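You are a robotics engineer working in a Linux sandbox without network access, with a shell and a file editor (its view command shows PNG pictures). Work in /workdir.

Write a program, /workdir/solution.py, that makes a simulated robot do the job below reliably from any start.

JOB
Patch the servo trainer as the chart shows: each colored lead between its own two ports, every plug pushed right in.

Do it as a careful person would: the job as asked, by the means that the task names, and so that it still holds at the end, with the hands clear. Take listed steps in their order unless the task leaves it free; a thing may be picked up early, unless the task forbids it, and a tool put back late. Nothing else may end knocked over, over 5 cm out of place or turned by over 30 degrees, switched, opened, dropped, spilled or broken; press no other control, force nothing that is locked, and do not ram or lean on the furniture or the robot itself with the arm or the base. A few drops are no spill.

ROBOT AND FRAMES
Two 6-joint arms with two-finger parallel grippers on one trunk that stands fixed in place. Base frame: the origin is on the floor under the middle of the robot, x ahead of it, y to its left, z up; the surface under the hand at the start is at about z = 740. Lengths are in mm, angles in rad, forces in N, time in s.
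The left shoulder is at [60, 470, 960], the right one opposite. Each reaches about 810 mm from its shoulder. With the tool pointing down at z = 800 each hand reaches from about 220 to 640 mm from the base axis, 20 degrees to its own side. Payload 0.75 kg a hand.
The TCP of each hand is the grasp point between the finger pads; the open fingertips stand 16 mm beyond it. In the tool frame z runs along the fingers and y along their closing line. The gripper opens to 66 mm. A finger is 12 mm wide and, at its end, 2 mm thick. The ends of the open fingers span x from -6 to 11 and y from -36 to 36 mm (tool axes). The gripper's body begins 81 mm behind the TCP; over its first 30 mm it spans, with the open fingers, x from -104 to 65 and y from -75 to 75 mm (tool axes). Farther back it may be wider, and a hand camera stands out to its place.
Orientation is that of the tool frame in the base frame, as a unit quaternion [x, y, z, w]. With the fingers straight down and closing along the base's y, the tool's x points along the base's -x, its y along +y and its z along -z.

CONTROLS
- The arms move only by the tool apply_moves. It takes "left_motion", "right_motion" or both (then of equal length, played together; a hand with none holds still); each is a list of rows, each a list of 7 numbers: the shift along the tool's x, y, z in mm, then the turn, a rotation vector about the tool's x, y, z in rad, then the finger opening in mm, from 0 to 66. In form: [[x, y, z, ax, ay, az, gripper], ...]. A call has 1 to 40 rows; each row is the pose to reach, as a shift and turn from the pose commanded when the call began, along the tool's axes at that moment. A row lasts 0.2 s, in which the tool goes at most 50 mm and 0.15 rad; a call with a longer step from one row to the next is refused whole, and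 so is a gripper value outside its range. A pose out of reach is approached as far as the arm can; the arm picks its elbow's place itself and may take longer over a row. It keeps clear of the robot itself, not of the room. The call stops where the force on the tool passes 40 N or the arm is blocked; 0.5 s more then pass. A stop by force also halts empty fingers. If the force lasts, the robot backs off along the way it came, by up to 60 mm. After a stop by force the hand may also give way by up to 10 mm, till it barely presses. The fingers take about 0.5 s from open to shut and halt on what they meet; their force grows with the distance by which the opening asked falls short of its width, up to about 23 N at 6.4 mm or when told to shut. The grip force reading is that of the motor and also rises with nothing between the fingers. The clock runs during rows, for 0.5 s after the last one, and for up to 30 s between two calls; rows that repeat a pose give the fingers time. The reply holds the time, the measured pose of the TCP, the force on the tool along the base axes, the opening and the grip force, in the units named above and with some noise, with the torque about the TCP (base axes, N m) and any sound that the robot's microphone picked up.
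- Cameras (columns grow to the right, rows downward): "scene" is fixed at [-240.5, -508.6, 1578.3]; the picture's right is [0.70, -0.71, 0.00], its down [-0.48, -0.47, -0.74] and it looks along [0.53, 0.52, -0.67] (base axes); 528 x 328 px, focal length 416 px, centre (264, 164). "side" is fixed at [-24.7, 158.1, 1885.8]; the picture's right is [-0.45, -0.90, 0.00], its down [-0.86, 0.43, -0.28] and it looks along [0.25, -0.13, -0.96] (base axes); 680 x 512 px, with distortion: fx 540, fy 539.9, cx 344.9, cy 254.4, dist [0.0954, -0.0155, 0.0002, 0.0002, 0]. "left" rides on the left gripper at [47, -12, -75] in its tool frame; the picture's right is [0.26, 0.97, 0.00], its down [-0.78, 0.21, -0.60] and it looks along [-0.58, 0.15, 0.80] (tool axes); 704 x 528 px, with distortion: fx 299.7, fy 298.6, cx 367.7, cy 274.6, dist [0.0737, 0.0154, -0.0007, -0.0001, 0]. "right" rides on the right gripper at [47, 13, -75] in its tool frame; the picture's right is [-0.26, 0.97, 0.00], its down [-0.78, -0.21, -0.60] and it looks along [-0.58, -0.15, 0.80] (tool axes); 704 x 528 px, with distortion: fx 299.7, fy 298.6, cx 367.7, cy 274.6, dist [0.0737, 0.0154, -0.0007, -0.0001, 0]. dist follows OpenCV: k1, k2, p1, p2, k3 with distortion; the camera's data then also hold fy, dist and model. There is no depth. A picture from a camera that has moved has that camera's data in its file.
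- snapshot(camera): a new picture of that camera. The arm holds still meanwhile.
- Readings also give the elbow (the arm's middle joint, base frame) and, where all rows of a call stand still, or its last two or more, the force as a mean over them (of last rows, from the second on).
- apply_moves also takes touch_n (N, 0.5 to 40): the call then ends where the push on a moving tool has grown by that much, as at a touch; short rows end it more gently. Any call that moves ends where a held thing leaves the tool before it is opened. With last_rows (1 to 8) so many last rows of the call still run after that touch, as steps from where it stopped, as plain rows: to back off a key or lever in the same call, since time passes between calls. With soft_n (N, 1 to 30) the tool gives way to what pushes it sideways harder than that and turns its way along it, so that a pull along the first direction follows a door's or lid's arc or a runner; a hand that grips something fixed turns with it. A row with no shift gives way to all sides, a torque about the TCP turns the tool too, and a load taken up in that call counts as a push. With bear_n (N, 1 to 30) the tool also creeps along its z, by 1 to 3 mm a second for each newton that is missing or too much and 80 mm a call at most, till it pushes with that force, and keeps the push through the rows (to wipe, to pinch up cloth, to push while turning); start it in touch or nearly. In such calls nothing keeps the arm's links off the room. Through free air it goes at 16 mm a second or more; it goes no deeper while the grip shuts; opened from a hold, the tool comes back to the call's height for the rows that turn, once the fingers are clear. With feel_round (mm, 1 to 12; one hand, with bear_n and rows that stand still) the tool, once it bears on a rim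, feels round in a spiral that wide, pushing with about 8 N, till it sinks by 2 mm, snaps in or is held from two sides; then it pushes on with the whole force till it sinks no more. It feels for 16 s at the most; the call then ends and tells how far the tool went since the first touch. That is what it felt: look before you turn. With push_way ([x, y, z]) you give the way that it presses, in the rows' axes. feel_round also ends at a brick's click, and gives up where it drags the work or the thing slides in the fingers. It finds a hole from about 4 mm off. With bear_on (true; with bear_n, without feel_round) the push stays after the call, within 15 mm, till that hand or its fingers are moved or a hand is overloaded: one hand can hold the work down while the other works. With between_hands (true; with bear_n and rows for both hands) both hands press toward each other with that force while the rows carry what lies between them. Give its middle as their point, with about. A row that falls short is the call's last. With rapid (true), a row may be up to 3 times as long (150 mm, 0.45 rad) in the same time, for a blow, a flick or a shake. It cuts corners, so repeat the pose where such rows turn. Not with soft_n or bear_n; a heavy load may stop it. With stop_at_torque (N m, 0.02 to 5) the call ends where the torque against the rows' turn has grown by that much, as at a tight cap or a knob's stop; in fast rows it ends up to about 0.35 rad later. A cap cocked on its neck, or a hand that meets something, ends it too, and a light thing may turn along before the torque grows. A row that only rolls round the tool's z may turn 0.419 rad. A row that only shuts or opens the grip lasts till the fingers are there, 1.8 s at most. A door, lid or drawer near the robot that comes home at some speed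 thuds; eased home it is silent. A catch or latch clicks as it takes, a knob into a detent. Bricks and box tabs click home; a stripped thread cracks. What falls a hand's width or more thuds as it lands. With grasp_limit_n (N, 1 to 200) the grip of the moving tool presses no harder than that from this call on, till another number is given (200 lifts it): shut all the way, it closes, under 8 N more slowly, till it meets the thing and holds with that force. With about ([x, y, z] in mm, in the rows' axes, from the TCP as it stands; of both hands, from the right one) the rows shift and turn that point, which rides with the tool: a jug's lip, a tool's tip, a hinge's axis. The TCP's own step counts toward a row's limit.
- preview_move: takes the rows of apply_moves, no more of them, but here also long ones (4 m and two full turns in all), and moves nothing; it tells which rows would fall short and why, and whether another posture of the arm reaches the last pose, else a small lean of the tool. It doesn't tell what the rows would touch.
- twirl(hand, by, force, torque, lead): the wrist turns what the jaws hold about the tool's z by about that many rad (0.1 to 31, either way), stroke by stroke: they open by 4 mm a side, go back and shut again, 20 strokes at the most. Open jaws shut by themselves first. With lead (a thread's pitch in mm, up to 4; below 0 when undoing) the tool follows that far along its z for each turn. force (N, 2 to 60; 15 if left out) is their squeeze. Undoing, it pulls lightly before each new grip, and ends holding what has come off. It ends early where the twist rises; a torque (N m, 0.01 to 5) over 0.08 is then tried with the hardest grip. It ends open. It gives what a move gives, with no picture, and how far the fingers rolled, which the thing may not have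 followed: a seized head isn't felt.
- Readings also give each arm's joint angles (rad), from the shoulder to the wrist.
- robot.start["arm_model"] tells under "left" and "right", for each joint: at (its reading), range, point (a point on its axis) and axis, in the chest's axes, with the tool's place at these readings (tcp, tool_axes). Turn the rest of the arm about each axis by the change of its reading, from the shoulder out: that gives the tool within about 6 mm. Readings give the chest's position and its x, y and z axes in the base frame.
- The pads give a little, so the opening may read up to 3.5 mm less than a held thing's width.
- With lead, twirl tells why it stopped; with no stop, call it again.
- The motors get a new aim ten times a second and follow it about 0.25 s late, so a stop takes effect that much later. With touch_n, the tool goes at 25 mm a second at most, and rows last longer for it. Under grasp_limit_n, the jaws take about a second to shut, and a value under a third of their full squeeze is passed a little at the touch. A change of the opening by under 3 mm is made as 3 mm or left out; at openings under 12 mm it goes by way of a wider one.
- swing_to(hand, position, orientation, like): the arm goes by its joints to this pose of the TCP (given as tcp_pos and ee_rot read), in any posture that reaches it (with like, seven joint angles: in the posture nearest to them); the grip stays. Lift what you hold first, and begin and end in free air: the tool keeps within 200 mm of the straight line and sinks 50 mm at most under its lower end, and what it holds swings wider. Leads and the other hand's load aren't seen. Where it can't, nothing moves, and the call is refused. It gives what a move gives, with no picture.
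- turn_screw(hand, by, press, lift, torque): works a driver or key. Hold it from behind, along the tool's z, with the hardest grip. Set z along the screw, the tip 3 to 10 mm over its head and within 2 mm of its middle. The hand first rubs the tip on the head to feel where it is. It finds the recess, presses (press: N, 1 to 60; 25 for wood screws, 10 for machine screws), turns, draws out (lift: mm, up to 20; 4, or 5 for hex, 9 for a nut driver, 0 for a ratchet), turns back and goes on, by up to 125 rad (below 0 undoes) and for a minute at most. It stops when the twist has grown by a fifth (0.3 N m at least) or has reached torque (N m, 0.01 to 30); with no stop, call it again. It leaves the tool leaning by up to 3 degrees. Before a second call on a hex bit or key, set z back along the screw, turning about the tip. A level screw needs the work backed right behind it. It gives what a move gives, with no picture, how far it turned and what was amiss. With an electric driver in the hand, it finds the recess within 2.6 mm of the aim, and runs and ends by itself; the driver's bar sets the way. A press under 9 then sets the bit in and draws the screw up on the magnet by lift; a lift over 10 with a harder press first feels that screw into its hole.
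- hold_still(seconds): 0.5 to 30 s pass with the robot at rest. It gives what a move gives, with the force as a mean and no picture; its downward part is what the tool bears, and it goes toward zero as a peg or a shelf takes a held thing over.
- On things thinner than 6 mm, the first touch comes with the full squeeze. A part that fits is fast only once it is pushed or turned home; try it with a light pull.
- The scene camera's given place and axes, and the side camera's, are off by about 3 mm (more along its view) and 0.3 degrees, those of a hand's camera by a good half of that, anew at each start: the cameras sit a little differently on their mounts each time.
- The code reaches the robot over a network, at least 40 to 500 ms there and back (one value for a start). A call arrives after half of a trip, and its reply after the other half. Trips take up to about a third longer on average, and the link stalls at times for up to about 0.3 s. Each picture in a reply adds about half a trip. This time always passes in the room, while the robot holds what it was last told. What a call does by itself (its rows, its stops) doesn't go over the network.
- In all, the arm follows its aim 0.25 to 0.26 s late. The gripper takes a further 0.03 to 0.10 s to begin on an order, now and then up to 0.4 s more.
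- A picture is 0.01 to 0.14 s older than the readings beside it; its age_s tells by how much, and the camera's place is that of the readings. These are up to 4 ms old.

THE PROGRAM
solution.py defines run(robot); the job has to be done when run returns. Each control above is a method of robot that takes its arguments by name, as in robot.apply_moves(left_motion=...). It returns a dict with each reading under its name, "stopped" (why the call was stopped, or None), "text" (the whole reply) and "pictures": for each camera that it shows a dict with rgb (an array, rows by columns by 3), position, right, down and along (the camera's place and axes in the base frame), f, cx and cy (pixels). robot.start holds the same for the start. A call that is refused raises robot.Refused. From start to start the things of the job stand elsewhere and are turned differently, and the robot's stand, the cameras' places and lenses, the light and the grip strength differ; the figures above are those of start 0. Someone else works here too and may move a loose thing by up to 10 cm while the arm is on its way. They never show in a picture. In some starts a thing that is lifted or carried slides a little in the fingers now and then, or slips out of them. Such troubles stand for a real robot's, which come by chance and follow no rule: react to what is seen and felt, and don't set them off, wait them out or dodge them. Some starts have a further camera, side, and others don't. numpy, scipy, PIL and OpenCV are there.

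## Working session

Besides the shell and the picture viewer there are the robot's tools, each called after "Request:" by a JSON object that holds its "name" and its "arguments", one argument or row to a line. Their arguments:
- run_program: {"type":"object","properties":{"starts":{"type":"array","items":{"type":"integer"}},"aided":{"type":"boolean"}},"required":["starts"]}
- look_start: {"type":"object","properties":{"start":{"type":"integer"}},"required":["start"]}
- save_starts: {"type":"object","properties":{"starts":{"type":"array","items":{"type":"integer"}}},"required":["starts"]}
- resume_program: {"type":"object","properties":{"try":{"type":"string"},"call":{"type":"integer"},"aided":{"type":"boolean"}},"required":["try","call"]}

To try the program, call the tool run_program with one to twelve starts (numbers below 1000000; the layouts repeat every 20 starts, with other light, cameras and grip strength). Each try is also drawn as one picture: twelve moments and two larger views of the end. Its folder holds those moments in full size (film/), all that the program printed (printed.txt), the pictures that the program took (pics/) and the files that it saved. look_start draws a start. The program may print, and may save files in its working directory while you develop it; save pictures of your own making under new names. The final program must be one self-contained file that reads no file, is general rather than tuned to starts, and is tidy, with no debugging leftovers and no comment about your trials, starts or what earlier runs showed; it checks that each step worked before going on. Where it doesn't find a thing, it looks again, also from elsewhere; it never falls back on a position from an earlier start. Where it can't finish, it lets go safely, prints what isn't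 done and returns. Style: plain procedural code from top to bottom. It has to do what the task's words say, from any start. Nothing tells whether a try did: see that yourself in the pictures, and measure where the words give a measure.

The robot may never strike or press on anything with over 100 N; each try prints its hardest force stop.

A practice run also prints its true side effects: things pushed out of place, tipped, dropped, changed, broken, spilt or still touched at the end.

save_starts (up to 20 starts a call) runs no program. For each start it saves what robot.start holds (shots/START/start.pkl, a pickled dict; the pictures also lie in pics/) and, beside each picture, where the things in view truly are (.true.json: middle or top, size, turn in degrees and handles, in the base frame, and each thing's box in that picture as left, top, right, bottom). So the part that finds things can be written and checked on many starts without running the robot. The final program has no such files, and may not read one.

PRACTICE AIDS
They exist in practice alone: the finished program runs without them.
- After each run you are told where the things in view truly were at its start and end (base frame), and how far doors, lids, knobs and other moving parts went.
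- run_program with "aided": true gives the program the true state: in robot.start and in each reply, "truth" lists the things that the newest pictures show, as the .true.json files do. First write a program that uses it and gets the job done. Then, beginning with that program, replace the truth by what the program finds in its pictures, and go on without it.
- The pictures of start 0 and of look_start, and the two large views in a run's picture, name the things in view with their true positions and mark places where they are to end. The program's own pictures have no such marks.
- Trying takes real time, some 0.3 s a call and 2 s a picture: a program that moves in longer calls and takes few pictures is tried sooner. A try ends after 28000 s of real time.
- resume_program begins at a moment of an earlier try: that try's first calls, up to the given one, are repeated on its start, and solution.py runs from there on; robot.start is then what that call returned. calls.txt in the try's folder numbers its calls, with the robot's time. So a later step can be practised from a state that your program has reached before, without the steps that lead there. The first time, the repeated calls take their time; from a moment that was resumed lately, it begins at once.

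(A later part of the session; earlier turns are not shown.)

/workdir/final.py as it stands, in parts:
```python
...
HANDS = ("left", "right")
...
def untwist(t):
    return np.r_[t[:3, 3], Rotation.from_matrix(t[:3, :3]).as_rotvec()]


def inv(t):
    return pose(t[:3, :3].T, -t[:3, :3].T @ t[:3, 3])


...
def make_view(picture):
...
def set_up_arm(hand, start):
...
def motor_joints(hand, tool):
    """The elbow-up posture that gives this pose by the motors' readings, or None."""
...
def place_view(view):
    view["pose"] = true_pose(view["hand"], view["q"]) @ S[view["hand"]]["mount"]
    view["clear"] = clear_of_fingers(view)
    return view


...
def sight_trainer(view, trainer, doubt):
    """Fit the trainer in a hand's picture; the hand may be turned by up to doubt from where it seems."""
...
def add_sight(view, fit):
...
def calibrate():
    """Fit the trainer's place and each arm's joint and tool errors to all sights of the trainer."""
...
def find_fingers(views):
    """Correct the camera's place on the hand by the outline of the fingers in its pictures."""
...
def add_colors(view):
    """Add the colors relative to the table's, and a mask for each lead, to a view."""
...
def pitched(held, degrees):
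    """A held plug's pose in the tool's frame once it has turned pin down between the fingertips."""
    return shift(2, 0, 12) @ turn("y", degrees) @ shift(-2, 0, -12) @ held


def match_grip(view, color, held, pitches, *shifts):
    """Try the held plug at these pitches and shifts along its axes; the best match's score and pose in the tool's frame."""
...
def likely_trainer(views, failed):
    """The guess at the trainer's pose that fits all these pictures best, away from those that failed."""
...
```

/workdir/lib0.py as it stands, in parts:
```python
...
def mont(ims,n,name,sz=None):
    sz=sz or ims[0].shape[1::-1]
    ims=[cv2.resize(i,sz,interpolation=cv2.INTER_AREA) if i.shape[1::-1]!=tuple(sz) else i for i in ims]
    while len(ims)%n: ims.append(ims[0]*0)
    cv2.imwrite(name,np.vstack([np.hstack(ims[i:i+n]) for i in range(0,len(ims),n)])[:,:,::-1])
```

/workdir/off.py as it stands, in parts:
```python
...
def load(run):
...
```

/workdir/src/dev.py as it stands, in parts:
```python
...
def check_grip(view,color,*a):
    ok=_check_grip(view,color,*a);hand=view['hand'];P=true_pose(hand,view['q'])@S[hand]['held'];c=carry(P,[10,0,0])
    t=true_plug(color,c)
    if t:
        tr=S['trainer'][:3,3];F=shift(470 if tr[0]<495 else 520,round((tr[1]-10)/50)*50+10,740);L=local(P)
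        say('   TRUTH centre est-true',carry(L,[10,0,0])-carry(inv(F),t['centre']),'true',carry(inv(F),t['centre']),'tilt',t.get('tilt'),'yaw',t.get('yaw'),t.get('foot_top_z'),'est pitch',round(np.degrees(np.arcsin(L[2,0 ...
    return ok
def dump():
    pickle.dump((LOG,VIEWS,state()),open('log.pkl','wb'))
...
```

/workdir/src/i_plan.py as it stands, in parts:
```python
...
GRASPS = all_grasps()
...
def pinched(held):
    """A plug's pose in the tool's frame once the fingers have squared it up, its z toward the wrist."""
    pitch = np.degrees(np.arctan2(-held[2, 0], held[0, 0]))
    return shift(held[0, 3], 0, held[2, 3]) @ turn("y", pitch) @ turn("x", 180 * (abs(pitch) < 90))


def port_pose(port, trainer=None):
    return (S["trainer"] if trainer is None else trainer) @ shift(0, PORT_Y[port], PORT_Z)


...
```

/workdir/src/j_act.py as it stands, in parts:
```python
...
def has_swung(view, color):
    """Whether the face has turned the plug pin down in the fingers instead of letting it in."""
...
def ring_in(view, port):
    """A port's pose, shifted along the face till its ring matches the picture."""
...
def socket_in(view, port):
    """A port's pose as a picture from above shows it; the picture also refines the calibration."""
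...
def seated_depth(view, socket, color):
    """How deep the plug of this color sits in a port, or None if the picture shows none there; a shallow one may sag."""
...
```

View /workdir/runs/035_start211/film.png

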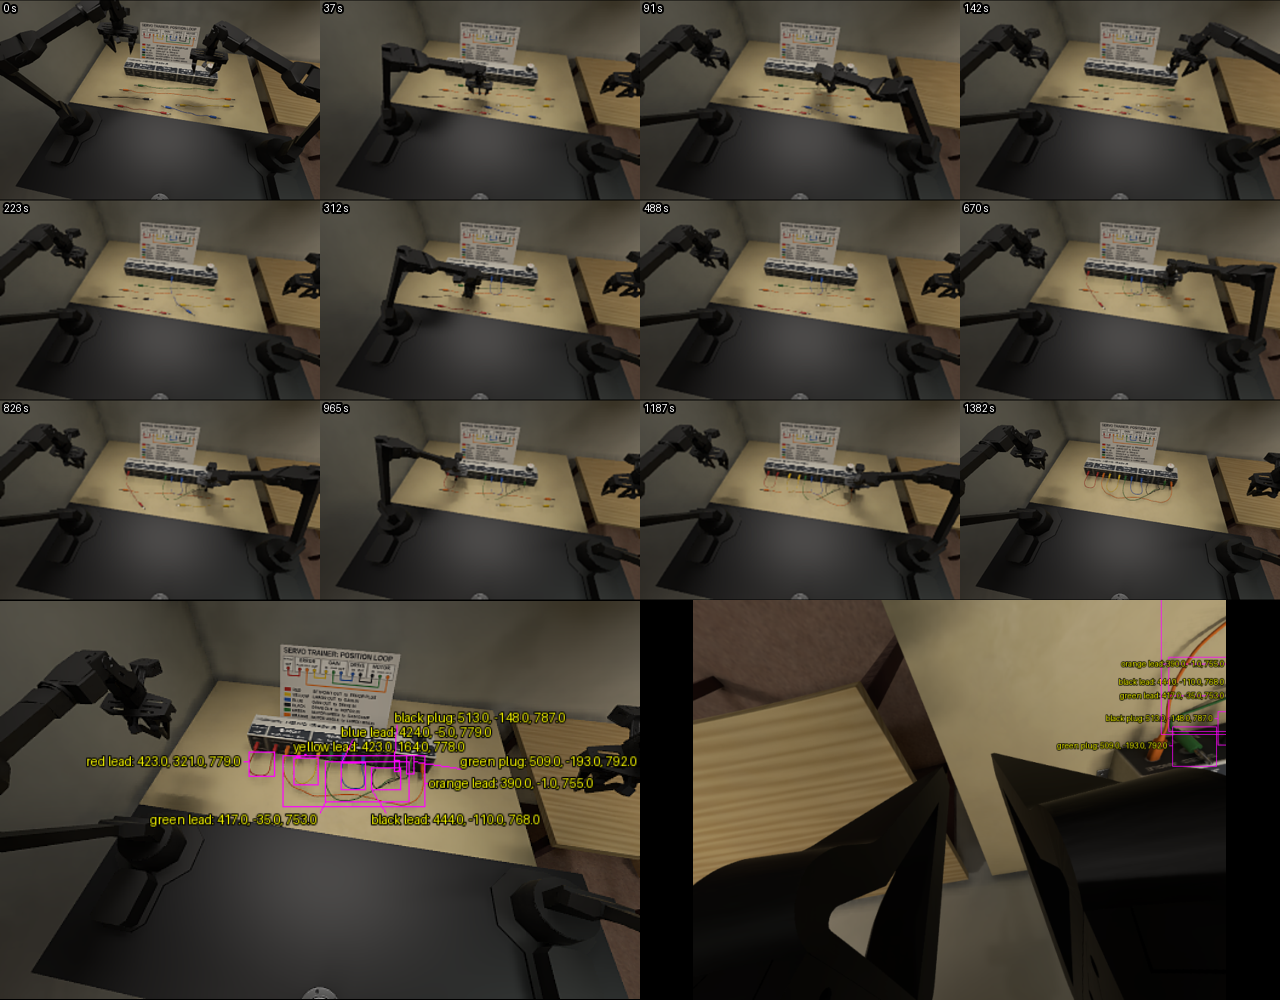

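```bash
cd /workdir && cat > sh3.py <<'E'
import sys,cv2,glob,numpy as np
from lib0 import mont
ims=[]
run=sys.argv[1]
for k in sys.argv[2].split(','):
    f=glob.glob(f'runs/{run}/pics/{int(k):03d}_*.png')[0];im=cv2.imread(f)[...,::-1].astype(np.float32)
    im=np.clip(255*(im/255)**.6,0,255).astype(np.uint8).copy();cv2.putText(im,f.split('/')[-1],(5,25),0,.8,(255,0,255),2);ims.append(im)
n=int(sys.argv[3]);w=min(704,1600//n);mont(ims,n,'v/a.png',(w,w*3//4))
E
python3 sh3.py 035_start211 517,562,568,586,604,620,632,634,649,928,933,964 3; ls runs/035_start211/film; cat src/e_plug.py | sed -n 1,175p
```

```text
00_0s.png
01_37s.png
02_91s.png
03_142s.png
04_223s.png
05_312s.png
06_488s.png
07_670s.png
08_826s.png
09_965s.png
10_1187s.png
11_1382s.png


# ---------------------------------------------------------------- seeing the plugs

HUES = {"red": (3, 19, 0.35), "orange": (-42, 21, 0.3), "yellow": (-82, 16, 0.35),
        "green": (-156, 36, 0.22), "blue": (122, 25, 0.5)}
COLORS = tuple(HUES) + ("black",)
BODY_R, BODY_HALF, PIN_R, PIN_TIP, TAIL = 7.0, 17.0, 3.0, 47.0, -27.0
SIDES, FRONT, REAR, PIN, TIP, CREASE = range(6)
PART_WORTH = np.array([0.5, 1.0, 1.0, 0.7, 2.5, 0.4])


def ramp(x, low, high):
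    return np.clip((x - low) / (high - low), 0, 1)


def color_masks(relative):
    """How much each pixel, given relative to the ground's color, looks like each lead."""
    level = np.log(np.maximum(relative, 0) + 0.035)
    red, blue = level[..., 0] - level[..., 1], level[..., 2] - level[..., 1]
    strength, hue, shade = np.hypot(red, blue), np.degrees(np.arctan2(blue, red)), relative.mean(-1)
    masks = {color: ramp(np.abs(wrap(hue - middle)), width + 4, width - 4) * ramp(strength, 0.6 * least, 1.4 * least)
             for color, (middle, width, least) in HUES.items()}
    hollow = cv2.morphologyEx(level[..., 0], cv2.MORPH_BLACKHAT, np.ones((45, 45), np.uint8))
    deep = ramp(shade, 0.25, 0.15) * ramp(hollow + blue - red, 0.1, 0.3)
    dark = (ramp(shade, 0.65, 0.45) * np.maximum(ramp(blue - red, 0.0, 0.15), deep)
            * ramp(strength, 0.75, 0.55) * (1 - masks["green"]))
    ridge = cv2.morphologyEx(level.max(-1), cv2.MORPH_BLACKHAT, np.ones((7, 7), np.uint8))
    colored = cv2.dilate(np.max(list(masks.values()), axis=0), np.ones((7, 7), np.uint8))
    masks["black"] = np.maximum(dark, ramp(ridge, 0.25, 0.55) * (1 - colored))
    return {color: mask.astype(np.float32) for color, mask in masks.items()}


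def add_colors(view):
    """Add the colors relative to the table's, and a mask for each lead, to a view."""
    if "masks" in view:
        return
    rgb = cv2.GaussianBlur(view["rgb"], (0, 0), 0.6)
    x, y = np.meshgrid(np.arange(-270, -15, 6), np.arange(-480, 480, 6))
    uv = project(view, carry(S["trainer"], np.stack([x, y, 0 * x], -1)))
    table = sample(rgb, uv[sample(view["clear"], uv, 0.0) > 0.99])
    table = table[np.isfinite(table).all(1)]
    if len(table) > 80:
        S[view["hand"]]["table"] = np.median(table[table.sum(1) >= np.median(table.sum(1))], axis=0)
    view["relative"] = rgb / S[view["hand"]]["table"]
    view["masks"] = color_masks(view["relative"])
    view["signals"] = {color: color_signal(view["relative"], color) for color in COLORS}


def color_signal(relative, color):
    """A picture that is high on this lead and, for the bright colors, zero on the table and its shadows."""
    if color == "black":
        return -0.5 * np.log(relative.mean(2) + 0.1)
    hue = np.radians(HUES[color][0])
    return relative @ np.float32([np.cos(hue), -np.cos(hue) - np.sin(hue), np.sin(hue)]) / (relative.mean(2) + 0.3)


def body_section():
    """Points round the body's section, a square with round corners, and their outward ways."""
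    angles = np.arange(72) * np.pi / 36
    ring = np.c_[0 * angles, np.cos(angles), np.sin(angles)]
    ring *= 6.85 / (np.abs(ring) ** 3.6).sum(1, keepdims=True) ** (1 / 3.6)
    outs = ring * np.abs(ring) ** 1.6
    return ring, outs / np.linalg.norm(outs, axis=1, keepdims=True)


SECTION, SECTION_OUTS = body_section()


def plug_outline(eye, crease=False):
    """Points of a plug's outline as seen from eye, with their outward ways, their tangents and their parts."""
    toward, away = np.arctan2(eye[2], eye[1]), np.hypot(eye[1], eye[2])
    axis, rows = np.array([1.0, 0, 0]), []
    facing = (SECTION_OUTS * (eye - SECTION)).sum(1) > 0
    first = int(np.argmax(facing & ~np.roll(facing, 1)))
    last = first + facing.sum() - 1
    for k, side in ((first, -1), (last % 72, 1)):
        rows += [[x * axis + SECTION[k], SECTION_OUTS[k], axis, [SIDES] * 3] for x in np.linspace(-15, 15, 12)]
        angle = toward + side * np.arccos(min(PIN_R / away, 1.0))
        out = np.array([0, np.cos(angle), np.sin(angle)])
        rows += [[x * axis + PIN_R * out, out, axis, [PIN] * 3] for x in np.linspace(22, 43, 8)]
    for end, part in ((-1, REAR), (1, FRONT), (-1, CREASE))[:3 if crease and eye[0] < -BODY_HALF else 2]:
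        low, high = (last, first + 72) if end * eye[0] > BODY_HALF and part != CREASE else (first, last)
        for k in (low + (high - low) * np.linspace(0.07, 0.93, 15)).round().astype(int) % 72:
            rows.append([end * (BODY_HALF - 0.4) * axis + 0.965 * SECTION[k], end * axis,
                         SECTION_OUTS[k, [0, 2, 1]] * [0, -1, 1], [part] * 3])
    ball = (PIN_TIP - 2.7) * axis
    across = np.array([0, -np.sin(toward), np.cos(toward)])
    ahead = np.cross(across, eye - ball) / np.linalg.norm(eye - ball)
    ahead *= np.sign(ahead[0])
    for angle in np.linspace(-0.6, 0.6, 5):
        out = ahead * np.cos(angle) + across * np.sin(angle)
        rows.append([ball + PIN_R * out, out, across * np.cos(angle) - ahead * np.sin(angle), [TIP] * 3])
    points, outs, ways, parts = np.array(rows, float).transpose(1, 0, 2)
    parts, rays = parts[:, 0], points - eye
    nearest = points - rays * ((points[:, 1:] * rays[:, 1:]).sum(1) / (rays[:, 1:] ** 2).sum(1))[:, None]
    off_axis = np.hypot(nearest[:, 1], nearest[:, 2])
    hidden = (parts == REAR) & (off_axis < 4.6) | (parts == FRONT) & (off_axis < 3.6) & (eye[0] > BODY_HALF)
    hidden |= np.isin(parts, (PIN, TIP)) & (points[:, 0] - rays[:, 0] * BODY_R / away < BODY_HALF + 2)
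    return points[~hidden], outs[~hidden], ways[~hidden], parts[~hidden]


def projected_outline(view, plug, crease=False):
    """Points of a plug's outline with their pixels, their outward normals in the picture and their parts."""
    points, outs, ways, parts = plug_outline((inv(plug) @ view["pose"])[:3, 3], crease)
    uv, along, across = project(view, carry(plug, [points, points + 0.1 * ways, points + 0.1 * outs]))
    normals = (along - uv)[:, ::-1] * [-1, 1] / (np.linalg.norm(along - uv, axis=1)[:, None] + 1e-9)
    return points, uv, normals * np.sign(((across - uv) * normals).sum(1))[:, None], parts.astype(int)


def outline_in_view(view, color, plug, span):
    """Match a plug's outline to the picture: points, their pixels, normals and parts, and how many are in sight."""
    points, uv, normals, parts = projected_outline(view, plug)
    clear = sample(view["clear"], uv, 0.0) > 0.99
    offset, peak, _, ok = edge_search(-view["signals"][color], uv, normals, span)
    inside = 2.5 + np.array([0, 2.0 * view["f"][0] / apart(plug, view["pose"]) * (color == "black")])[:, None, None]
    ok &= (peak > 0.035) & (sample(view["masks"][color], uv + (offset[:, None] - inside) * normals, 0.0).max(0) > 0.25)
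    darker = edge_search(view["gray"], uv, normals, span)
    dark_offset, dark_peak, level, dark_ok = darker
    sharp = dark_ok & (dark_peak > np.maximum(0.13 * level, 5)) & (parts == REAR) & ~(ok & (peak * level > dark_peak))
    offset, ok = np.where(sharp, dark_offset, offset), (ok | sharp) & (parts < PIN)
    if span <= 4:
        lighter = edge_search(-view["gray"], uv, normals, span)
        pin_offset, pin_peak, _, pin_ok = np.where(dark_peak > 0.7 * lighter[1], darker, lighter)
        offset = np.where(parts >= PIN, pin_offset, offset)
        ok |= (parts >= PIN) & (pin_ok > 0) & (pin_peak > 3)
    ok &= clear
    return points[ok], (uv + offset[:, None] * normals)[ok], normals[ok], parts[ok], int((clear & (parts < PIN)).sum())


def fit_plug(view, color, first, spread, spans, pin_weight=0.1, roll=0):
    """Fit a plug's pose to its outline; spread is the doubt of first along and about its three axes."""
    add_colors(view)
    plug, bloom = first, 0.0
    weights = 1.0 / np.r_[spread, 0.5] ** 2
    for span in spans:
        points, target, normals, parts, in_sight = outline_in_view(view, color, plug @ turn("x", roll), span)
        points = carry(turn("x", roll), points)
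        for _ in range(3):
            here, *moved = project(view, carry(plug, points + 0.01 * np.eye(4, 3, -1)[:, None]))
            slope = ((moved - here) * normals).sum(-1).T * 100
            miss = ((here - target) * normals).sum(1) + bloom * (parts < PIN)
            jac = np.c_[slope, np.cross(points, slope), parts < PIN]
            trust = np.where(parts >= PIN, pin_weight, 1.0) / (1 + (miss * 2.5 / span) ** 2) / span ** 2
            step = np.linalg.solve(jac.T @ (jac * trust[:, None]) + np.diag(weights),
                                   -jac.T @ (miss * trust) - weights * np.r_[untwist(inv(first) @ plug), bloom])
            plug, bloom = plug @ twist(step), bloom + step[6]
    sides, front, rear, pin, tip = np.bincount(parts[np.abs(miss) < 1.3], minlength=5).tolist()
    return {"pose": plug, "color": color, "hits": sides + front + rear, "share": (sides + front + rear) / max(in_sight, 1),
            "ends": front + rear, "rear": rear, "pin": pin + tip, "tip": tip}


def pitched(held, degrees):
    """A held plug's pose in the tool's frame once it has turned pin down between the fingertips."""
    return shift(2, 0, 12) @ turn("y", degrees) @ shift(-2, 0, -12) @ held


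def match_grip(view, color, held, pitches, *shifts):
    """Try the held plug at these pitches and shifts along its axes; the best match's score and pose in the tool's frame."""
    add_colors(view)
    down, right = np.gradient(np.log(cv2.GaussianBlur(view["rgb"], (0, 0), 1.0) + 10), axis=(0, 1))
    power = (right ** 2 + down ** 2).mean(2) + 0.025 ** 2
    edges = np.dstack([(right ** 2 - down ** 2).mean(2) / power, (2 * right * down).mean(2) / power])
    tool, moves = view["pose"] @ inv(S[view["hand"]]["mount"]), np.array(list(itertools.product(*shifts)))
    cocked, mask, matches = np.interp(view["opening"], (13.5, 14.4, 15.0), (0, 22, 45)), view["masks"][color], []
    for pitch, roll in itertools.product(pitches, {cocked, -cocked}):
        plug = tool @ pitched(held, pitch)
        points, _, normals, parts = projected_outline(view, plug @ turn("x", roll), crease=True)
        uv = project(view, carry(plug, carry(turn("x", roll), points) + moves[:, None]))
        x, y = normals.T
        edge = (sample(edges, uv, 0.0) * np.c_[x * x - y * y, 2 * x * y]).sum(-1) - 0.3
        tint = sample(mask, uv - 3 * normals, 0.0) - sample(mask, uv + 3 * normals, 0.0) - 0.3
        evidence = (edge + 0.7 * tint * (parts < PIN) * (color != "black")) * sample(view["clear"], uv, 0.0)
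        scores = evidence @ PART_WORTH[parts] - np.abs(moves) @ (0.35, 1.0, 0.5) - 0.1 * abs(pitch)
        matches.append((scores.max(), pitched(held, pitch) @ pose(pos=moves[scores.argmax()])))
```

View /workdir/v/a.png

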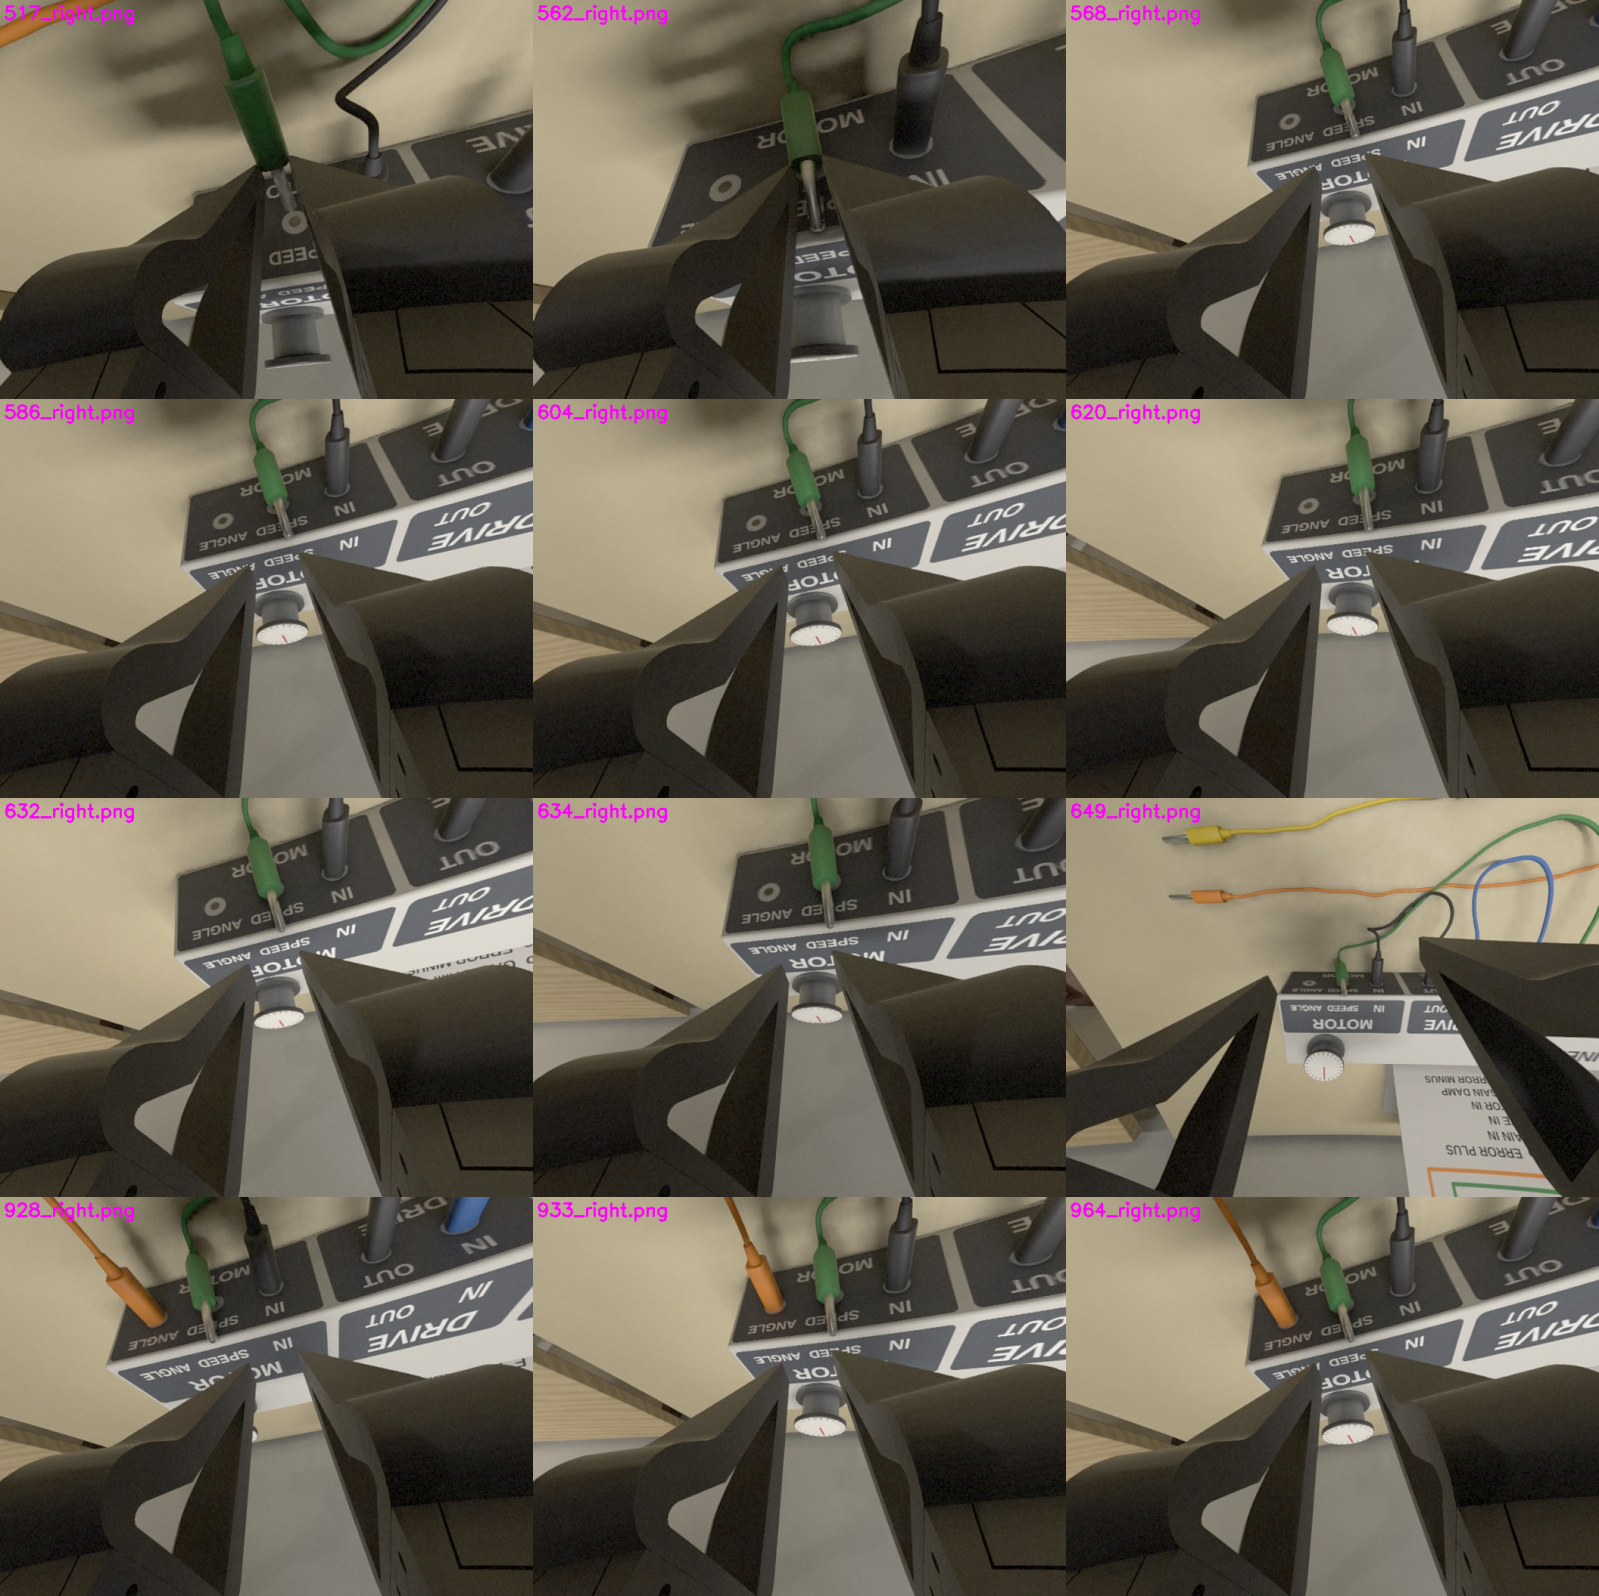

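Request:
{"name": "save_starts", "arguments": {
  "starts": [211,210]
}}

```text
shots/211: start.pkl, pics/000_scene.true.json, pics/000_right.true.json, pics/000_left.true.json, pics/000_side.true.json
shots/210: start.pkl, pics/000_scene.true.json, pics/000_right.true.json, pics/000_left.true.json, pics/000_side.true.json
```

```bash
cd /workdir && cat runs/035_start211/pics/562_right.json; ls runs/035_start211/pics | grep png | head -45 | tr '\n' ' '; cat > t112.py <<'E'
import pickle,glob
for f in sorted(glob.glob('runs/02[678]_*/log.pkl')+glob.glob('runs/034_*/log.pkl')):
    L,V,S=pickle.load(open(f,'rb'))
    n=sum('snap' in str(x[2].get('heard','')) for x in L)
    print(f[5:17],len(S['home']),'home unsnapped',sorted(S['home']-S['snapped']),'snaps heard',n,end=' || ')
E
python3 t112.py
```

```text
{"position": [442.4, -179.6, 864.7], "right": [0.1695, 0.9849, 0.0348], "down": [0.5453, -0.1232, 0.8291], "along": [0.8209, -0.1215, -0.558], "f": 299.7, "cx": 367.7, "cy": 274.6, "fy": 298.6, "dist": [0.0737, 0.0154, -0.0007, -0.0001, 0], "model": "radial", "age_s": 0.108}000_left.png 000_right.png 000_scene.png 000_side.png 003_scene.png 004_side.png 008_left.png 010_left.png 013_left.png 016_left.png 019_left.png 022_left.png 025_left.png 027_left.png 030_left.png 035_right.png 038_right.png 040_right.png 043_right.png 046_right.png 049_right.png 052_right.png 054_right.png 057_right.png 063_left.png 065_left.png 068_left.png 070_left.png 072_left.png 075_left.png 080_right.png 082_right.png 084_right.png 087_right.png 092_left.png 102_left.png 106_left.png 147_right.png 149_right.png 160_right.png 163_right.png 196_right.png 201_left.png 220_left.png 225_right.png 026_start121 12 home unsnapped [] snaps heard 12 || 026_start123 12 home unsnapped [] snaps heard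 12 || 026_start124 12 home unsnapped [] snaps heard 12 || 026_start128 12 home unsnapped [] snaps heard 12 || 026_start130 12 home unsnapped [] snaps heard 12 || 026_start131 12 home unsnapped [] snaps heard 12 || 026_start133 12 home unsnapped [] snaps heard 12 || 026_start134 12 home unsnapped [] snaps heard 12 || 026_start136 0 home unsnapped [] snaps heard 6 || 026_start137 12 home unsnapped [] snaps heard 12 || 026_start138 12 home unsnapped [] snaps heard 12 || 026_start139 12 home unsnapped [] snaps heard 12 || 027_start136 12 home unsnapped [] snaps heard 12 || 027_start140 12 home unsnapped [] snaps heard 12 || 027_start142 10 home unsnapped [] snaps heard 10 || 027_start145 12 home unsnapped [] snaps heard 12 || 027_start146 10 home unsnapped [] snaps heard 10 || 027_start147 12 home unsnapped [] snaps heard 12 || 027_start148 12 home unsnapped [] snaps heard 12 || 027_start149 0 home unsnapped [] snaps heard 10 || 027_start152 10 home unsnapped [] snaps heard 12 || 027_start153 12 home unsnapped [] snaps heard 12 || 027_start155 12 home unsnapped [] snaps heard 12 || 027_start157 12 home unsnapped [] snaps heard 12 || 028_start160 12 home unsnapped [] snaps heard 12 || 028_start162 12 home unsnapped [] snaps heard 12 || 028_start164 12 home unsnapped [] snaps heard 12 || 028_start166 12 home unsnapped [] snaps heard 12 || 028_start167 12 home unsnapped [] snaps heard 12 || 028_start168 12 home unsnapped [] snaps heard 12 || 028_start169 12 home unsnapped [] snaps heard 12 || 028_start170 12 home unsnapped [] snaps heard 12 || 028_start171 12 home unsnapped [] snaps heard 12 || 028_start172 12 home unsnapped [] snaps heard 12 || 028_start173 12 home unsnapped [] snaps heard 12 || 028_start178 12 home unsnapped [] snaps heard 12 || 034_start181 12 home unsnapped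 [] snaps heard 12 || 034_start182 12 home unsnapped [] snaps heard 12 || 034_start183 12 home unsnapped [5] snaps heard 12 || 034_start185 12 home unsnapped [] snaps heard 12 || 034_start189 12 home unsnapped [] snaps heard 12 || 034_start190 12 home unsnapped [] snaps heard 12 || 034_start192 12 home unsnapped [] snaps heard 12 || 034_start194 12 home unsnapped [] snaps heard 12 || 034_start195 12 home unsnapped [] snaps heard 12 || 034_start196 12 home unsnapped [] snaps heard 12 || 034_start197 12 home unsnapped [5] snaps heard 12 || 034_start199 12 home unsnapped [] snaps heard 12 || 
```

```bash
cd /workdir && cat > t113.py <<'E'
import pickle,glob
for r in ('034_start183','034_start197'):
    L,V,S=pickle.load(open(f'runs/{r}/log.pkl','rb'))
    print(r,[(i+1,x[0],x[2]['heard']) for i,x in enumerate(L) if x[2].get('heard')])
import collections
c=collections.Counter()
for f in sorted(glob.glob('runs/02[678]_*/log.pkl')+glob.glob('runs/034_*/log.pkl')):
    L,V,S=pickle.load(open(f,'rb'));c.update((x[0],str(x[2].get('heard'))) for x in L if x[2].get('heard'))
print(c)
E
python3 t113.py; grep -nE "creep|seated|JOB|BACK" runs/034_start183/log.txt | grep -A9 -E "JOB green.*-> 5" | cut -c1-60,200-330 | tail -12;  grep -nE "creep|seated|JOB|BACK|swung" runs/034_start197/log.txt | grep -A9 -E "JOB green.*-> 5" | cut -c1-330 | tail -12
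```

```text
034_start183 [(135, 'apply_moves', 'snap'), (214, 'apply_moves', 'snap'), (286, 'apply_moves', 'snap'), (335, 'apply_moves', 'snap'), (416, 'apply_moves', 'snap'), (493, 'apply_moves', 'snap'), (539, 'apply_moves', 'snap'), (617, 'apply_moves', 'snap'), (690, 'apply_moves', 'snap'), (748, 'apply_moves', 'snap'), (817, 'apply_moves', 'snap'), (898, 'apply_moves', 'snap')]
034_start197 [(108, 'apply_moves', 'snap'), (190, 'apply_moves', 'snap'), (235, 'apply_moves', 'snap'), (306, 'apply_moves', 'snap'), (356, 'apply_moves', 'snap'), (418, 'apply_moves', 'snap'), (571, 'apply_moves', 'snap'), (619, 'apply_moves', 'snap'), (667, 'apply_moves', 'snap'), (714, 'apply_moves', 'snap'), (783, 'apply_moves', 'snap'), (846, 'apply_moves', 'snap')]
Counter({('apply_moves', 'snap'): 564, ('apply_moves', 'thud'): 3, ('apply_moves', 'pop'): 2, ('apply_moves', 'thud, thud'): 1, ('apply_moves', 'thud, thud, thud, thud'): 1})
70:[295 v45] JOB green (-55,172,7.0,71) -> 5 left (-3, 25, -
76:[319 v48] creep  0:-2.1,-0.3,-1.1/8 0:0.6,0.3,1.4/0 0:1.8
77:[334 v48] creep  0:10.6,0.5,0.7/11 0:10.6,0.2,0.3/12 3:105,-0.7/26 14:20.3,0.9,-1.2/23 14:22.5,0.7,-1.9/28 14:22.7,0.5,-2.1/29 17:27.8,1.2,-1.4/18 13:31.4,1.4,-1.3/21
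79:[336 v49] seated green 29.3 h20 s0.71 e13 r4 p4 t3
81:[344 v50] seated green 28.8 h39 s0.83 e23 r8 p3 t0
83:[369 v50] creep  0:-40.8,1.2,-0.7/9 3:-37.3,-0.8,0.1/7 0::-34.7,0.3,-0.3/2 18:-34.5,0.3,-0.0/15 21:-34.3,0.4,-0.2/33 21:-34.5,0.6,0.0/11 24:-34.6,0.5,0.6/15 27:-34.7,0.6,0.8/23 30:-34.3,0.
85:[375 v51] seated green 29.7 h38 s0.79 e20 r6 p6 t0
88:[377 v52] JOB orange (-92,-351,6.8,-87) -> 11 right (-3, 
94:[402 v55] creep  0:-2.4,-0.2,0.1/7 0:-1.2,-1.2,0.4/7 0:-0
95:[417 v55] creep snap 0:8.8,-0.0,0.6/9 3:11.2,0.3,0.7/8 3:27 12:21.7,0.7,0.4/18 8:23.9,0.5,0.6/17 8:26.2,0.5,0.7/18 8:28.2,0.5,0.8/17 8:28.7,0.6,0.4/25
87:[363 v52] JOB green (-72,195,7.0,87) -> 5 left (-3, 25, -10, 0) 2.7 True False -107.0
93:[388 v55] creep  0:-0.7,-2.4,1.1/-0 0:1.2,-0.9,1.8/1 0:2.3,0.3,0.0/6 0:2.9,-0.9,-0.7/8 3:5.3,1.0,1.0/4 3:8.6,1.1,1.1/9
94:[403 v55] creep  0:9.6,0.9,1.0/10 0:10.7,0.4,0.5/9 0:11.7,0.4,0.3/7 0:11.7,0.4,0.3/12 3:12.0,0.4,0.0/9 6:12.8,0.5,-0.3/11 6:13.1,0.5,-0.3/12 9:13.9,0.1,-0.2/17 9:14.1,0.3,-0.3/16 12:14.7,0.4,-0.0/3 15:14.8,0.4,0.2/6 18:15.0,0.9,0.2/25 18:15.1,1.0,0.2/24 18:15.4,1.1,0.4/21 18:15.3,1.1,0.3/26
95:[403 v55] BACK OFF [15.3  1.1  0.3]
96:[417 v55] creep  0:15.2,0.8,-0.1/7 3:15.3,0.9,-0.2/10 6:15.3,1.0,-0.3/14 9:19.1,0.6,-0.4/13 5:19.9,0.5,-1.2/17 5:21.0,0.3,-1.5/14 5:21.2,0.1,-1.8/19 8:21.9,-0.1,-1.4/2 8:21.7,0.2,-1.0/7 11:21.6,0.4,-0.8/9 14:22.3,0.7,-1.6/28 17:29.0,0.5,-0.5/13 13:31.3,0.5,-0.9/24
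97:[419 v56] swung? -2.2 16.7 
98:[419 v56] seated green 29.9 h24 s0.92 e19 r8 p1 t0
100:[425 v57] seated green 29.3 h46 s0.98 e23 r8 p5 t0
101:[453 v57] creep  0:-39.7,-0.1,-0.1/7 0:-39.2,-0.4,-0.8/9 3:-36.9,0.4,0.1/10 3:-36.0,0.1,-0.0/11 3:-35.6,-0.0,-0.0/11 6:-35.4,-0.7,-0.6/16 9:-34.2,-0.7,-0.7/15 9:-34.2,-0.6,-0.8/21 12:-34.1,-0.5,-0.9/21 15:-34.1,-0.2,-0.3/22 18:-33.7,-0.3,-0.5/32 18:-33.6,-0.3,-0.7/26 21:-33.7,-0.4,-0.6/19 24:-33.7,-0.5,-0.4/19 27:-33.6,-0.5,
103:[458 v58] seated green 30.0 h0 s0.00 e0 r0 p0 t0
```

```bash
cd /workdir && cat > rebuild.py <<'E'
exec(open('off.py').read())
def say(*a):pass
def fview(f):
    p=json.load(open(f[:-4]+'.json'));p['rgb']=cv2.imread(f)[...,::-1];v=make_view(p);hand='left' if 'left' in f.split('/')[-1] else 'right'
    v.update(hand=hand,q=motor_joints(hand,v['pose']@inv(S[hand]['nominal mount'])));return v
def rebuild(run,n):
    start=pickle.load(open(f'shots/{n}/start.pkl','rb'));S.clear();S['plugged']={}
    for hand in HANDS:set_up_arm(hand,start)
    S['trainer']=likely_trainer([make_view(start['pictures'][c]) for c in start['pictures'] if c not in HANDS],[]);S['sights']=[]
    fs=sorted(glob.glob(f'runs/{run}/pics/*.png'))
    for hand in HANDS:
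        views=[];found=0
        for f in [f for f in fs if hand in f and '000_' not in f and int(f.split('/')[-1].split('_')[0])<(32 if hand=='left' else 60)]:
            v=fview(f);v['opening']=66;views.append(place_view(v));fit=sight_trainer(v,S['trainer'],.05 if found else .15)
            if add_sight(v,fit):found+=1;calibrate()
        find_fingers(views);calibrate()
    print(S['trainer'][:3,3])
def pic(run,k,opening):
    v=fview(glob.glob(f'runs/{run}/pics/{k:03d}_*.png')[0]);v['opening']=opening;return place_view(v)
E
cat > t114.py <<'E'
exec(open('rebuild.py').read())
run='035_start211';rebuild(run,211)
add_colors(pic(run,80,66));add_colors(pic(run,63,66))
pickle.dump(S,open('s211.pkl','wb'))
def say(*a):print('   ',*a)
for name in ((-3,25,0,0),(4,25,0,0),(4,15,0,0),(-3,15,0,0)):
    print(name);S['right']['held']=pinched(inv([g for g in GRASPS if g['name']==name][0]['tool']))
    check_grip(pic(run,514,13.2),'green');check_grip(pic(run,517,13.2),'green')
    held=S['right']['held'];v=pic(run,562,13.2)
    for p in (75,-60):
        sc,h=match_grip(v,'green',pitched(held,p),range(-30,31,2),range(-15,4),(0,),range(-6,7));ch=untwist(inv(held)@h);print('   ',p,round(sc,1),ch[:3],np.degrees(ch[4]))
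    has_swung(v,'green');seated_depth(v,port_pose(10),'green')
for k in (568,586,604,620,632,634,928,931,933,950,962,964):
    print(k);v=pic(run,k,22);seated_depth(v,socket_in(v,10),'green')
E
python3 t114.py
```

```text
[523.   62.8 741.6]Traceback (most recent call last):
  File "/workdir/t114.py", line 3, in <module>
    add_colors(pic(run,80,66));add_colors(pic(run,63,66))
                               ~~~~~~~~~~^^^^^^^^^^^^^^^^
  File "<string>", line 635, in add_colors
KeyError: 'table'
```

```bash
cd /workdir && sed -i 's/pic(run,63,66)/pic(run,70,66)/' t114.py && python3 t114.py
```

```text
[523.   62.8 741.6]
(-3, 25, 0, 0)
    grip check 3.1 13.2 [-0.7 -0.5  2. ] 0 tip [-0.7 -0.5  2.4]Traceback (most recent call last):
  File "/workdir/t114.py", line 8, in <module>
    check_grip(pic(run,514,13.2),'green');check_grip(pic(run,517,13.2),'green')
    ~~~~~~~~~~^^^^^^^^^^^^^^^^^^^^^^^^^^^
  File "<string>", line 1714, in check_grip
  File "<string>", line 231, in hand_pose
KeyError: 'q'
```

```bash
cd /workdir && sed -i "s/v\['opening'\]=opening;return place_view(v)/v['opening']=opening;S[v['hand']]['q']=v['q'];return place_view(v)/" rebuild.py && sed -i 's/for name in ((-3,25,0,0),(4,25,0,0),(4,15,0,0),(-3,15,0,0))/for name in ((-3,25,0,0),(4,25,0,0),(4,15,0,0),(4,35,0,0))/' t114.py && python3 t114.py; python3 sh3.py 035_start211 440,472,475,478,511,514 3
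```

```text
[523.   62.8 741.6]
(-3, 25, 0, 0)
    grip check 3.1 13.2 [-0.7 -0.5  2. ] 0 tip [-0.7 -0.5  2.4]Traceback (most recent call last):
  File "/workdir/t114.py", line 8, in <module>
    check_grip(pic(run,514,13.2),'green');check_grip(pic(run,517,13.2),'green')
    ~~~~~~~~~~^^^^^^^^^^^^^^^^^^^^^^^^^^^
  File "<string>", line 1718, in check_grip
KeyError: 'setbacks'
```

View /workdir/v/a.png

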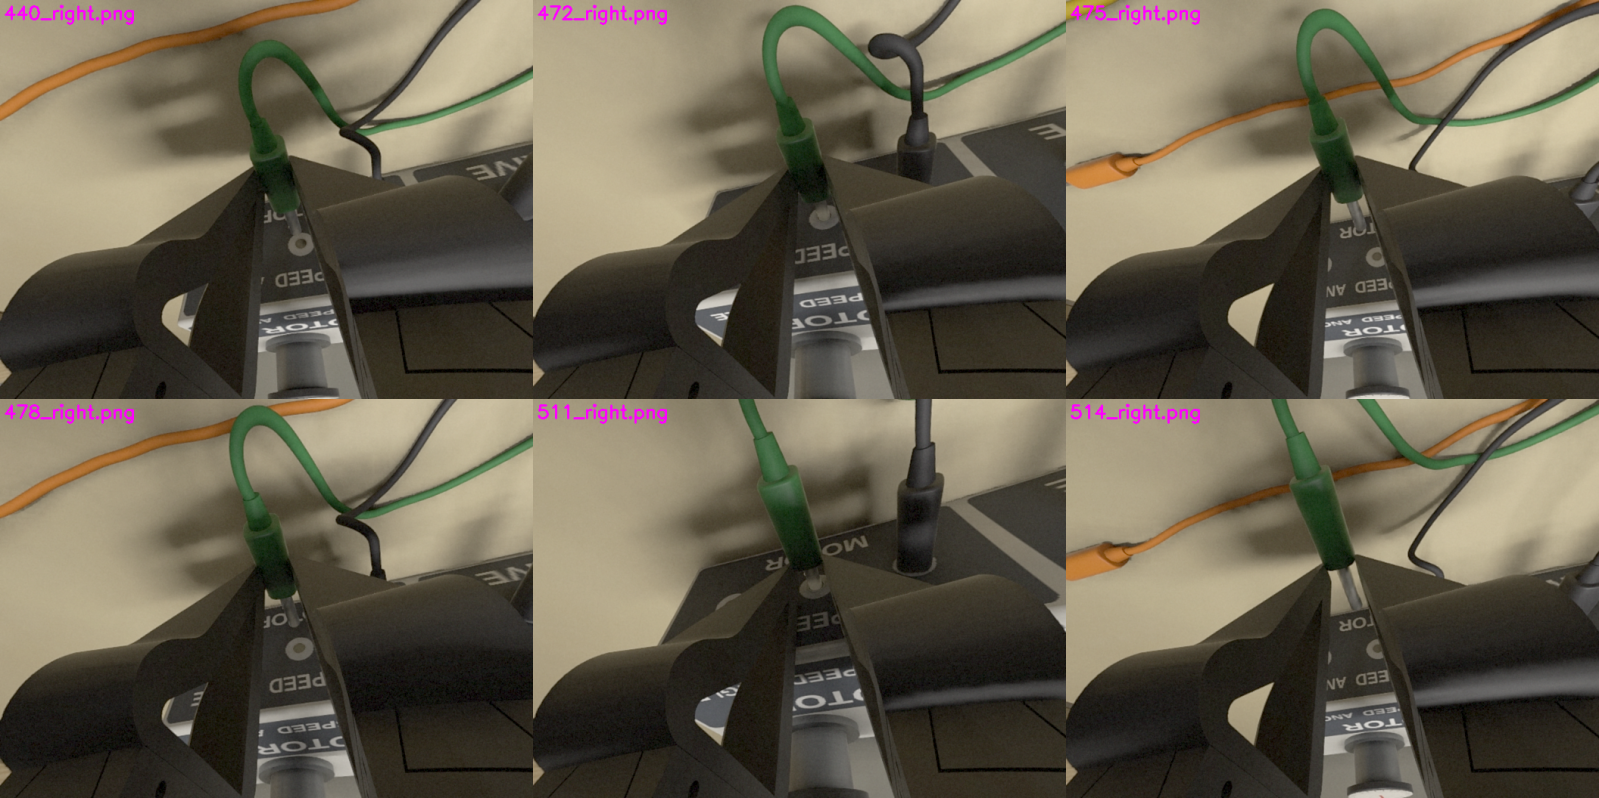

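```bash
cd /workdir && cat > t115.py <<'E'
exec(open('rebuild.py').read())
run='035_start211';S.update(pickle.load(open('s211.pkl','rb')));S['setbacks']=[]
def say(*a):print('   ',*a)
def st():return (inv(S['right']['held'])@[2,0,14,1])[:3]
for name in ((-3,25,0,0),(4,25,0,0)):
    print(name);S['right']['held']=pinched(inv([g for g in GRASPS if g['name']==name][0]['tool']));print(st())
    for a,b,c in ((437,440,472),(475,478,511),(514,517,562)):
        for k in (a,b):print(k,check_grip(pic(run,k,13.0),'green'),st())
        held=S['right']['held'];v=pic(run,c,13.0)
        for p in (75,-60):
            sc,h=match_grip(v,'green',pitched(held,p),range(-30,31,2),range(-15,4),(0,),range(-6,7));ch=untwist(inv(held)@h);print('   ',c,p,round(sc,1),ch[:3],np.degrees(ch[4]))
        has_swung(v,'green');print(seated_depth(v,ring_in(pic(run,b,13.),10),'green'))
for k in (568,586,604,620,632,634,928,931,933,950,962,964):
    print(k);v=pic(run,k,22);seated_depth(v,socket_in(v,10),'green')
E
python3 t115.py | grep -v socket
```

```text
(-3, 25, 0, 0)
[-1.8  0.  -2.6]
    grip check 30.7 13.0 [ 1.2 -0.5 -1.3] -11 tip [ 0.3 -0.5  7.7]
437 True [-3.2  0.5 -0.7]
    grip check 22.1 13.0 [ 1.3 -0.5 -2.6] -5 tip [ 1.2 -0.5  1.1]
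440 True [-4.3  1.   2.3]
    472 75 4.9 [-7.8  0.  -5.1] 61.00000000000002
    472 -60 10.5 [-7.5  0.   0.9] -46.00000000000001
    swung? 4.9 24.1 
    ring 27 [0.  0.1 0.2] 0.1
    seated green 11.4 h24 s0.80 e14 r7 p4 t0
11.394900952587307
    grip check 30.7 13.0 [-7.   0.  -0.5] -5 tip [-7.1  0.   3.2]
475 True [2.9 1.  2.6]
    grip check 32.5 13.0 [-0.9  0.3 -0.3] 6 tip [-1.1  0.3 -5.2]
478 True [3.4 0.7 3.3]
    511 75 5.7 [-6.1 -0.   1.8] 51.00000000000001
    511 -60 -0.4 [7.  0.  1.9] -50.0
    swung? 5.7 13.2 
    ring 34 [0.  0.1 0.2] 0.1
    seated green 14.4 h30 s0.75 e9 r8 p3 t0
14.408363018833768
    grip check 7.5 13.0 [-4.7  0.  -2. ] 8 tip [-5.2  0.  -8.5]
514 True [7.3 0.7 6.3]
    grip check 17.4 13.0 [-9.1 -0.5 -2.9] 0 tip [-9.1 -0.5 -3.3]
517 True [16.4  1.2  9.4]
    562 75 -7.1 [-5.4  0.  13. ] 47.00000000000001
    562 -60 21.0 [ 12.2   0.  -12.3] -63.99999999999998
    swung? -7.1 5 
    ring 29 [0.  0.3 0.2] 0.1
    seated green 17.2 h19 s0.41 e11 r0 p1 t0
17.239052290964935
(4, 25, 0, 0)
[ 5.2  0.  -2.6]
    grip check 29.1 13.0 [ 8.2 -0.5 -1.3] -11 tip [ 7.3 -0.5  7.7]
437 True [-3.2  0.5 -0.7]
    grip check 22.1 13.0 [ 1.3 -0.5 -2.6] -5 tip [ 1.2 -0.5  1.1]
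440 True [-4.3  1.   2.3]
    472 75 4.9 [-7.8  0.  -5.1] 61.00000000000002
    472 -60 10.5 [-7.5  0.   0.9] -46.00000000000001
    swung? 4.9 24.1 
    ring 27 [0.  0.1 0.2] 0.1
    seated green 11.4 h24 s0.80 e14 r7 p4 t0
11.394900952587307
    grip check 30.7 13.0 [-7.   0.  -0.5] -5 tip [-7.1  0.   3.2]
475 True [2.9 1.  2.6]
    grip check 32.5 13.0 [-0.9  0.3 -0.3] 6 tip [-1.1  0.3 -5.2]
478 True [3.4 0.7 3.3]
    511 75 5.7 [-6.1 -0.   1.8] 51.00000000000001
    511 -60 -0.4 [7.  0.  1.9] -50.0
    swung? 5.7 13.2 
    ring 34 [0.  0.1 0.2] 0.1
    seated green 14.4 h30 s0.75 e9 r8 p3 t0
14.408363018833768
    grip check 7.5 13.0 [-4.7  0.  -2. ] 8 tip [-5.2  0.  -8.5]
514 True [7.3 0.7 6.3]
    grip check 17.4 13.0 [-9.1 -0.5 -2.9] 0 tip [-9.1 -0.5 -3.3]
517 True [16.4  1.2  9.4]
    562 75 -7.1 [-5.4  0.  13. ] 47.00000000000001
    562 -60 21.0 [ 12.2   0.  -12.3] -63.99999999999998
    swung? -7.1 5 
    ring 29 [0.  0.3 0.2] 0.1
    seated green 17.2 h19 s0.41 e11 r0 p1 t0
17.239052290964935
568
    seated green 24.7 h23 s0.50 e8 r0 p9 t3
586
    seated green 25.2 h20 s0.43 e9 r0 p9 t2
604
    seated green 28.5 h24 s0.50 e10 r9 p5 t2
620
    seated green 25.1 h24 s0.52 e9 r0 p10 t2
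632
    seated green 29.0 h14 s0.29 e9 r1 p5 t0
634
    seated green 29.2 h22 s0.46 e8 r0 p7 t1
928
    seated green 21.8 h16 s0.34 e9 r0 p5 t0
931
    seated green 28.9 h16 s0.33 e10 r0 p7 t1
933
    seated green 28.7 h20 s0.42 e7 r0 p7 t1
950
    seated green 31.7 h18 s0.38 e6 r4 p10 t3
962
    seated green 21.9 h18 s0.38 e9 r0 p5 t1
964
    seated green 29.0 h15 s0.31 e10 r0 p7 t2
```

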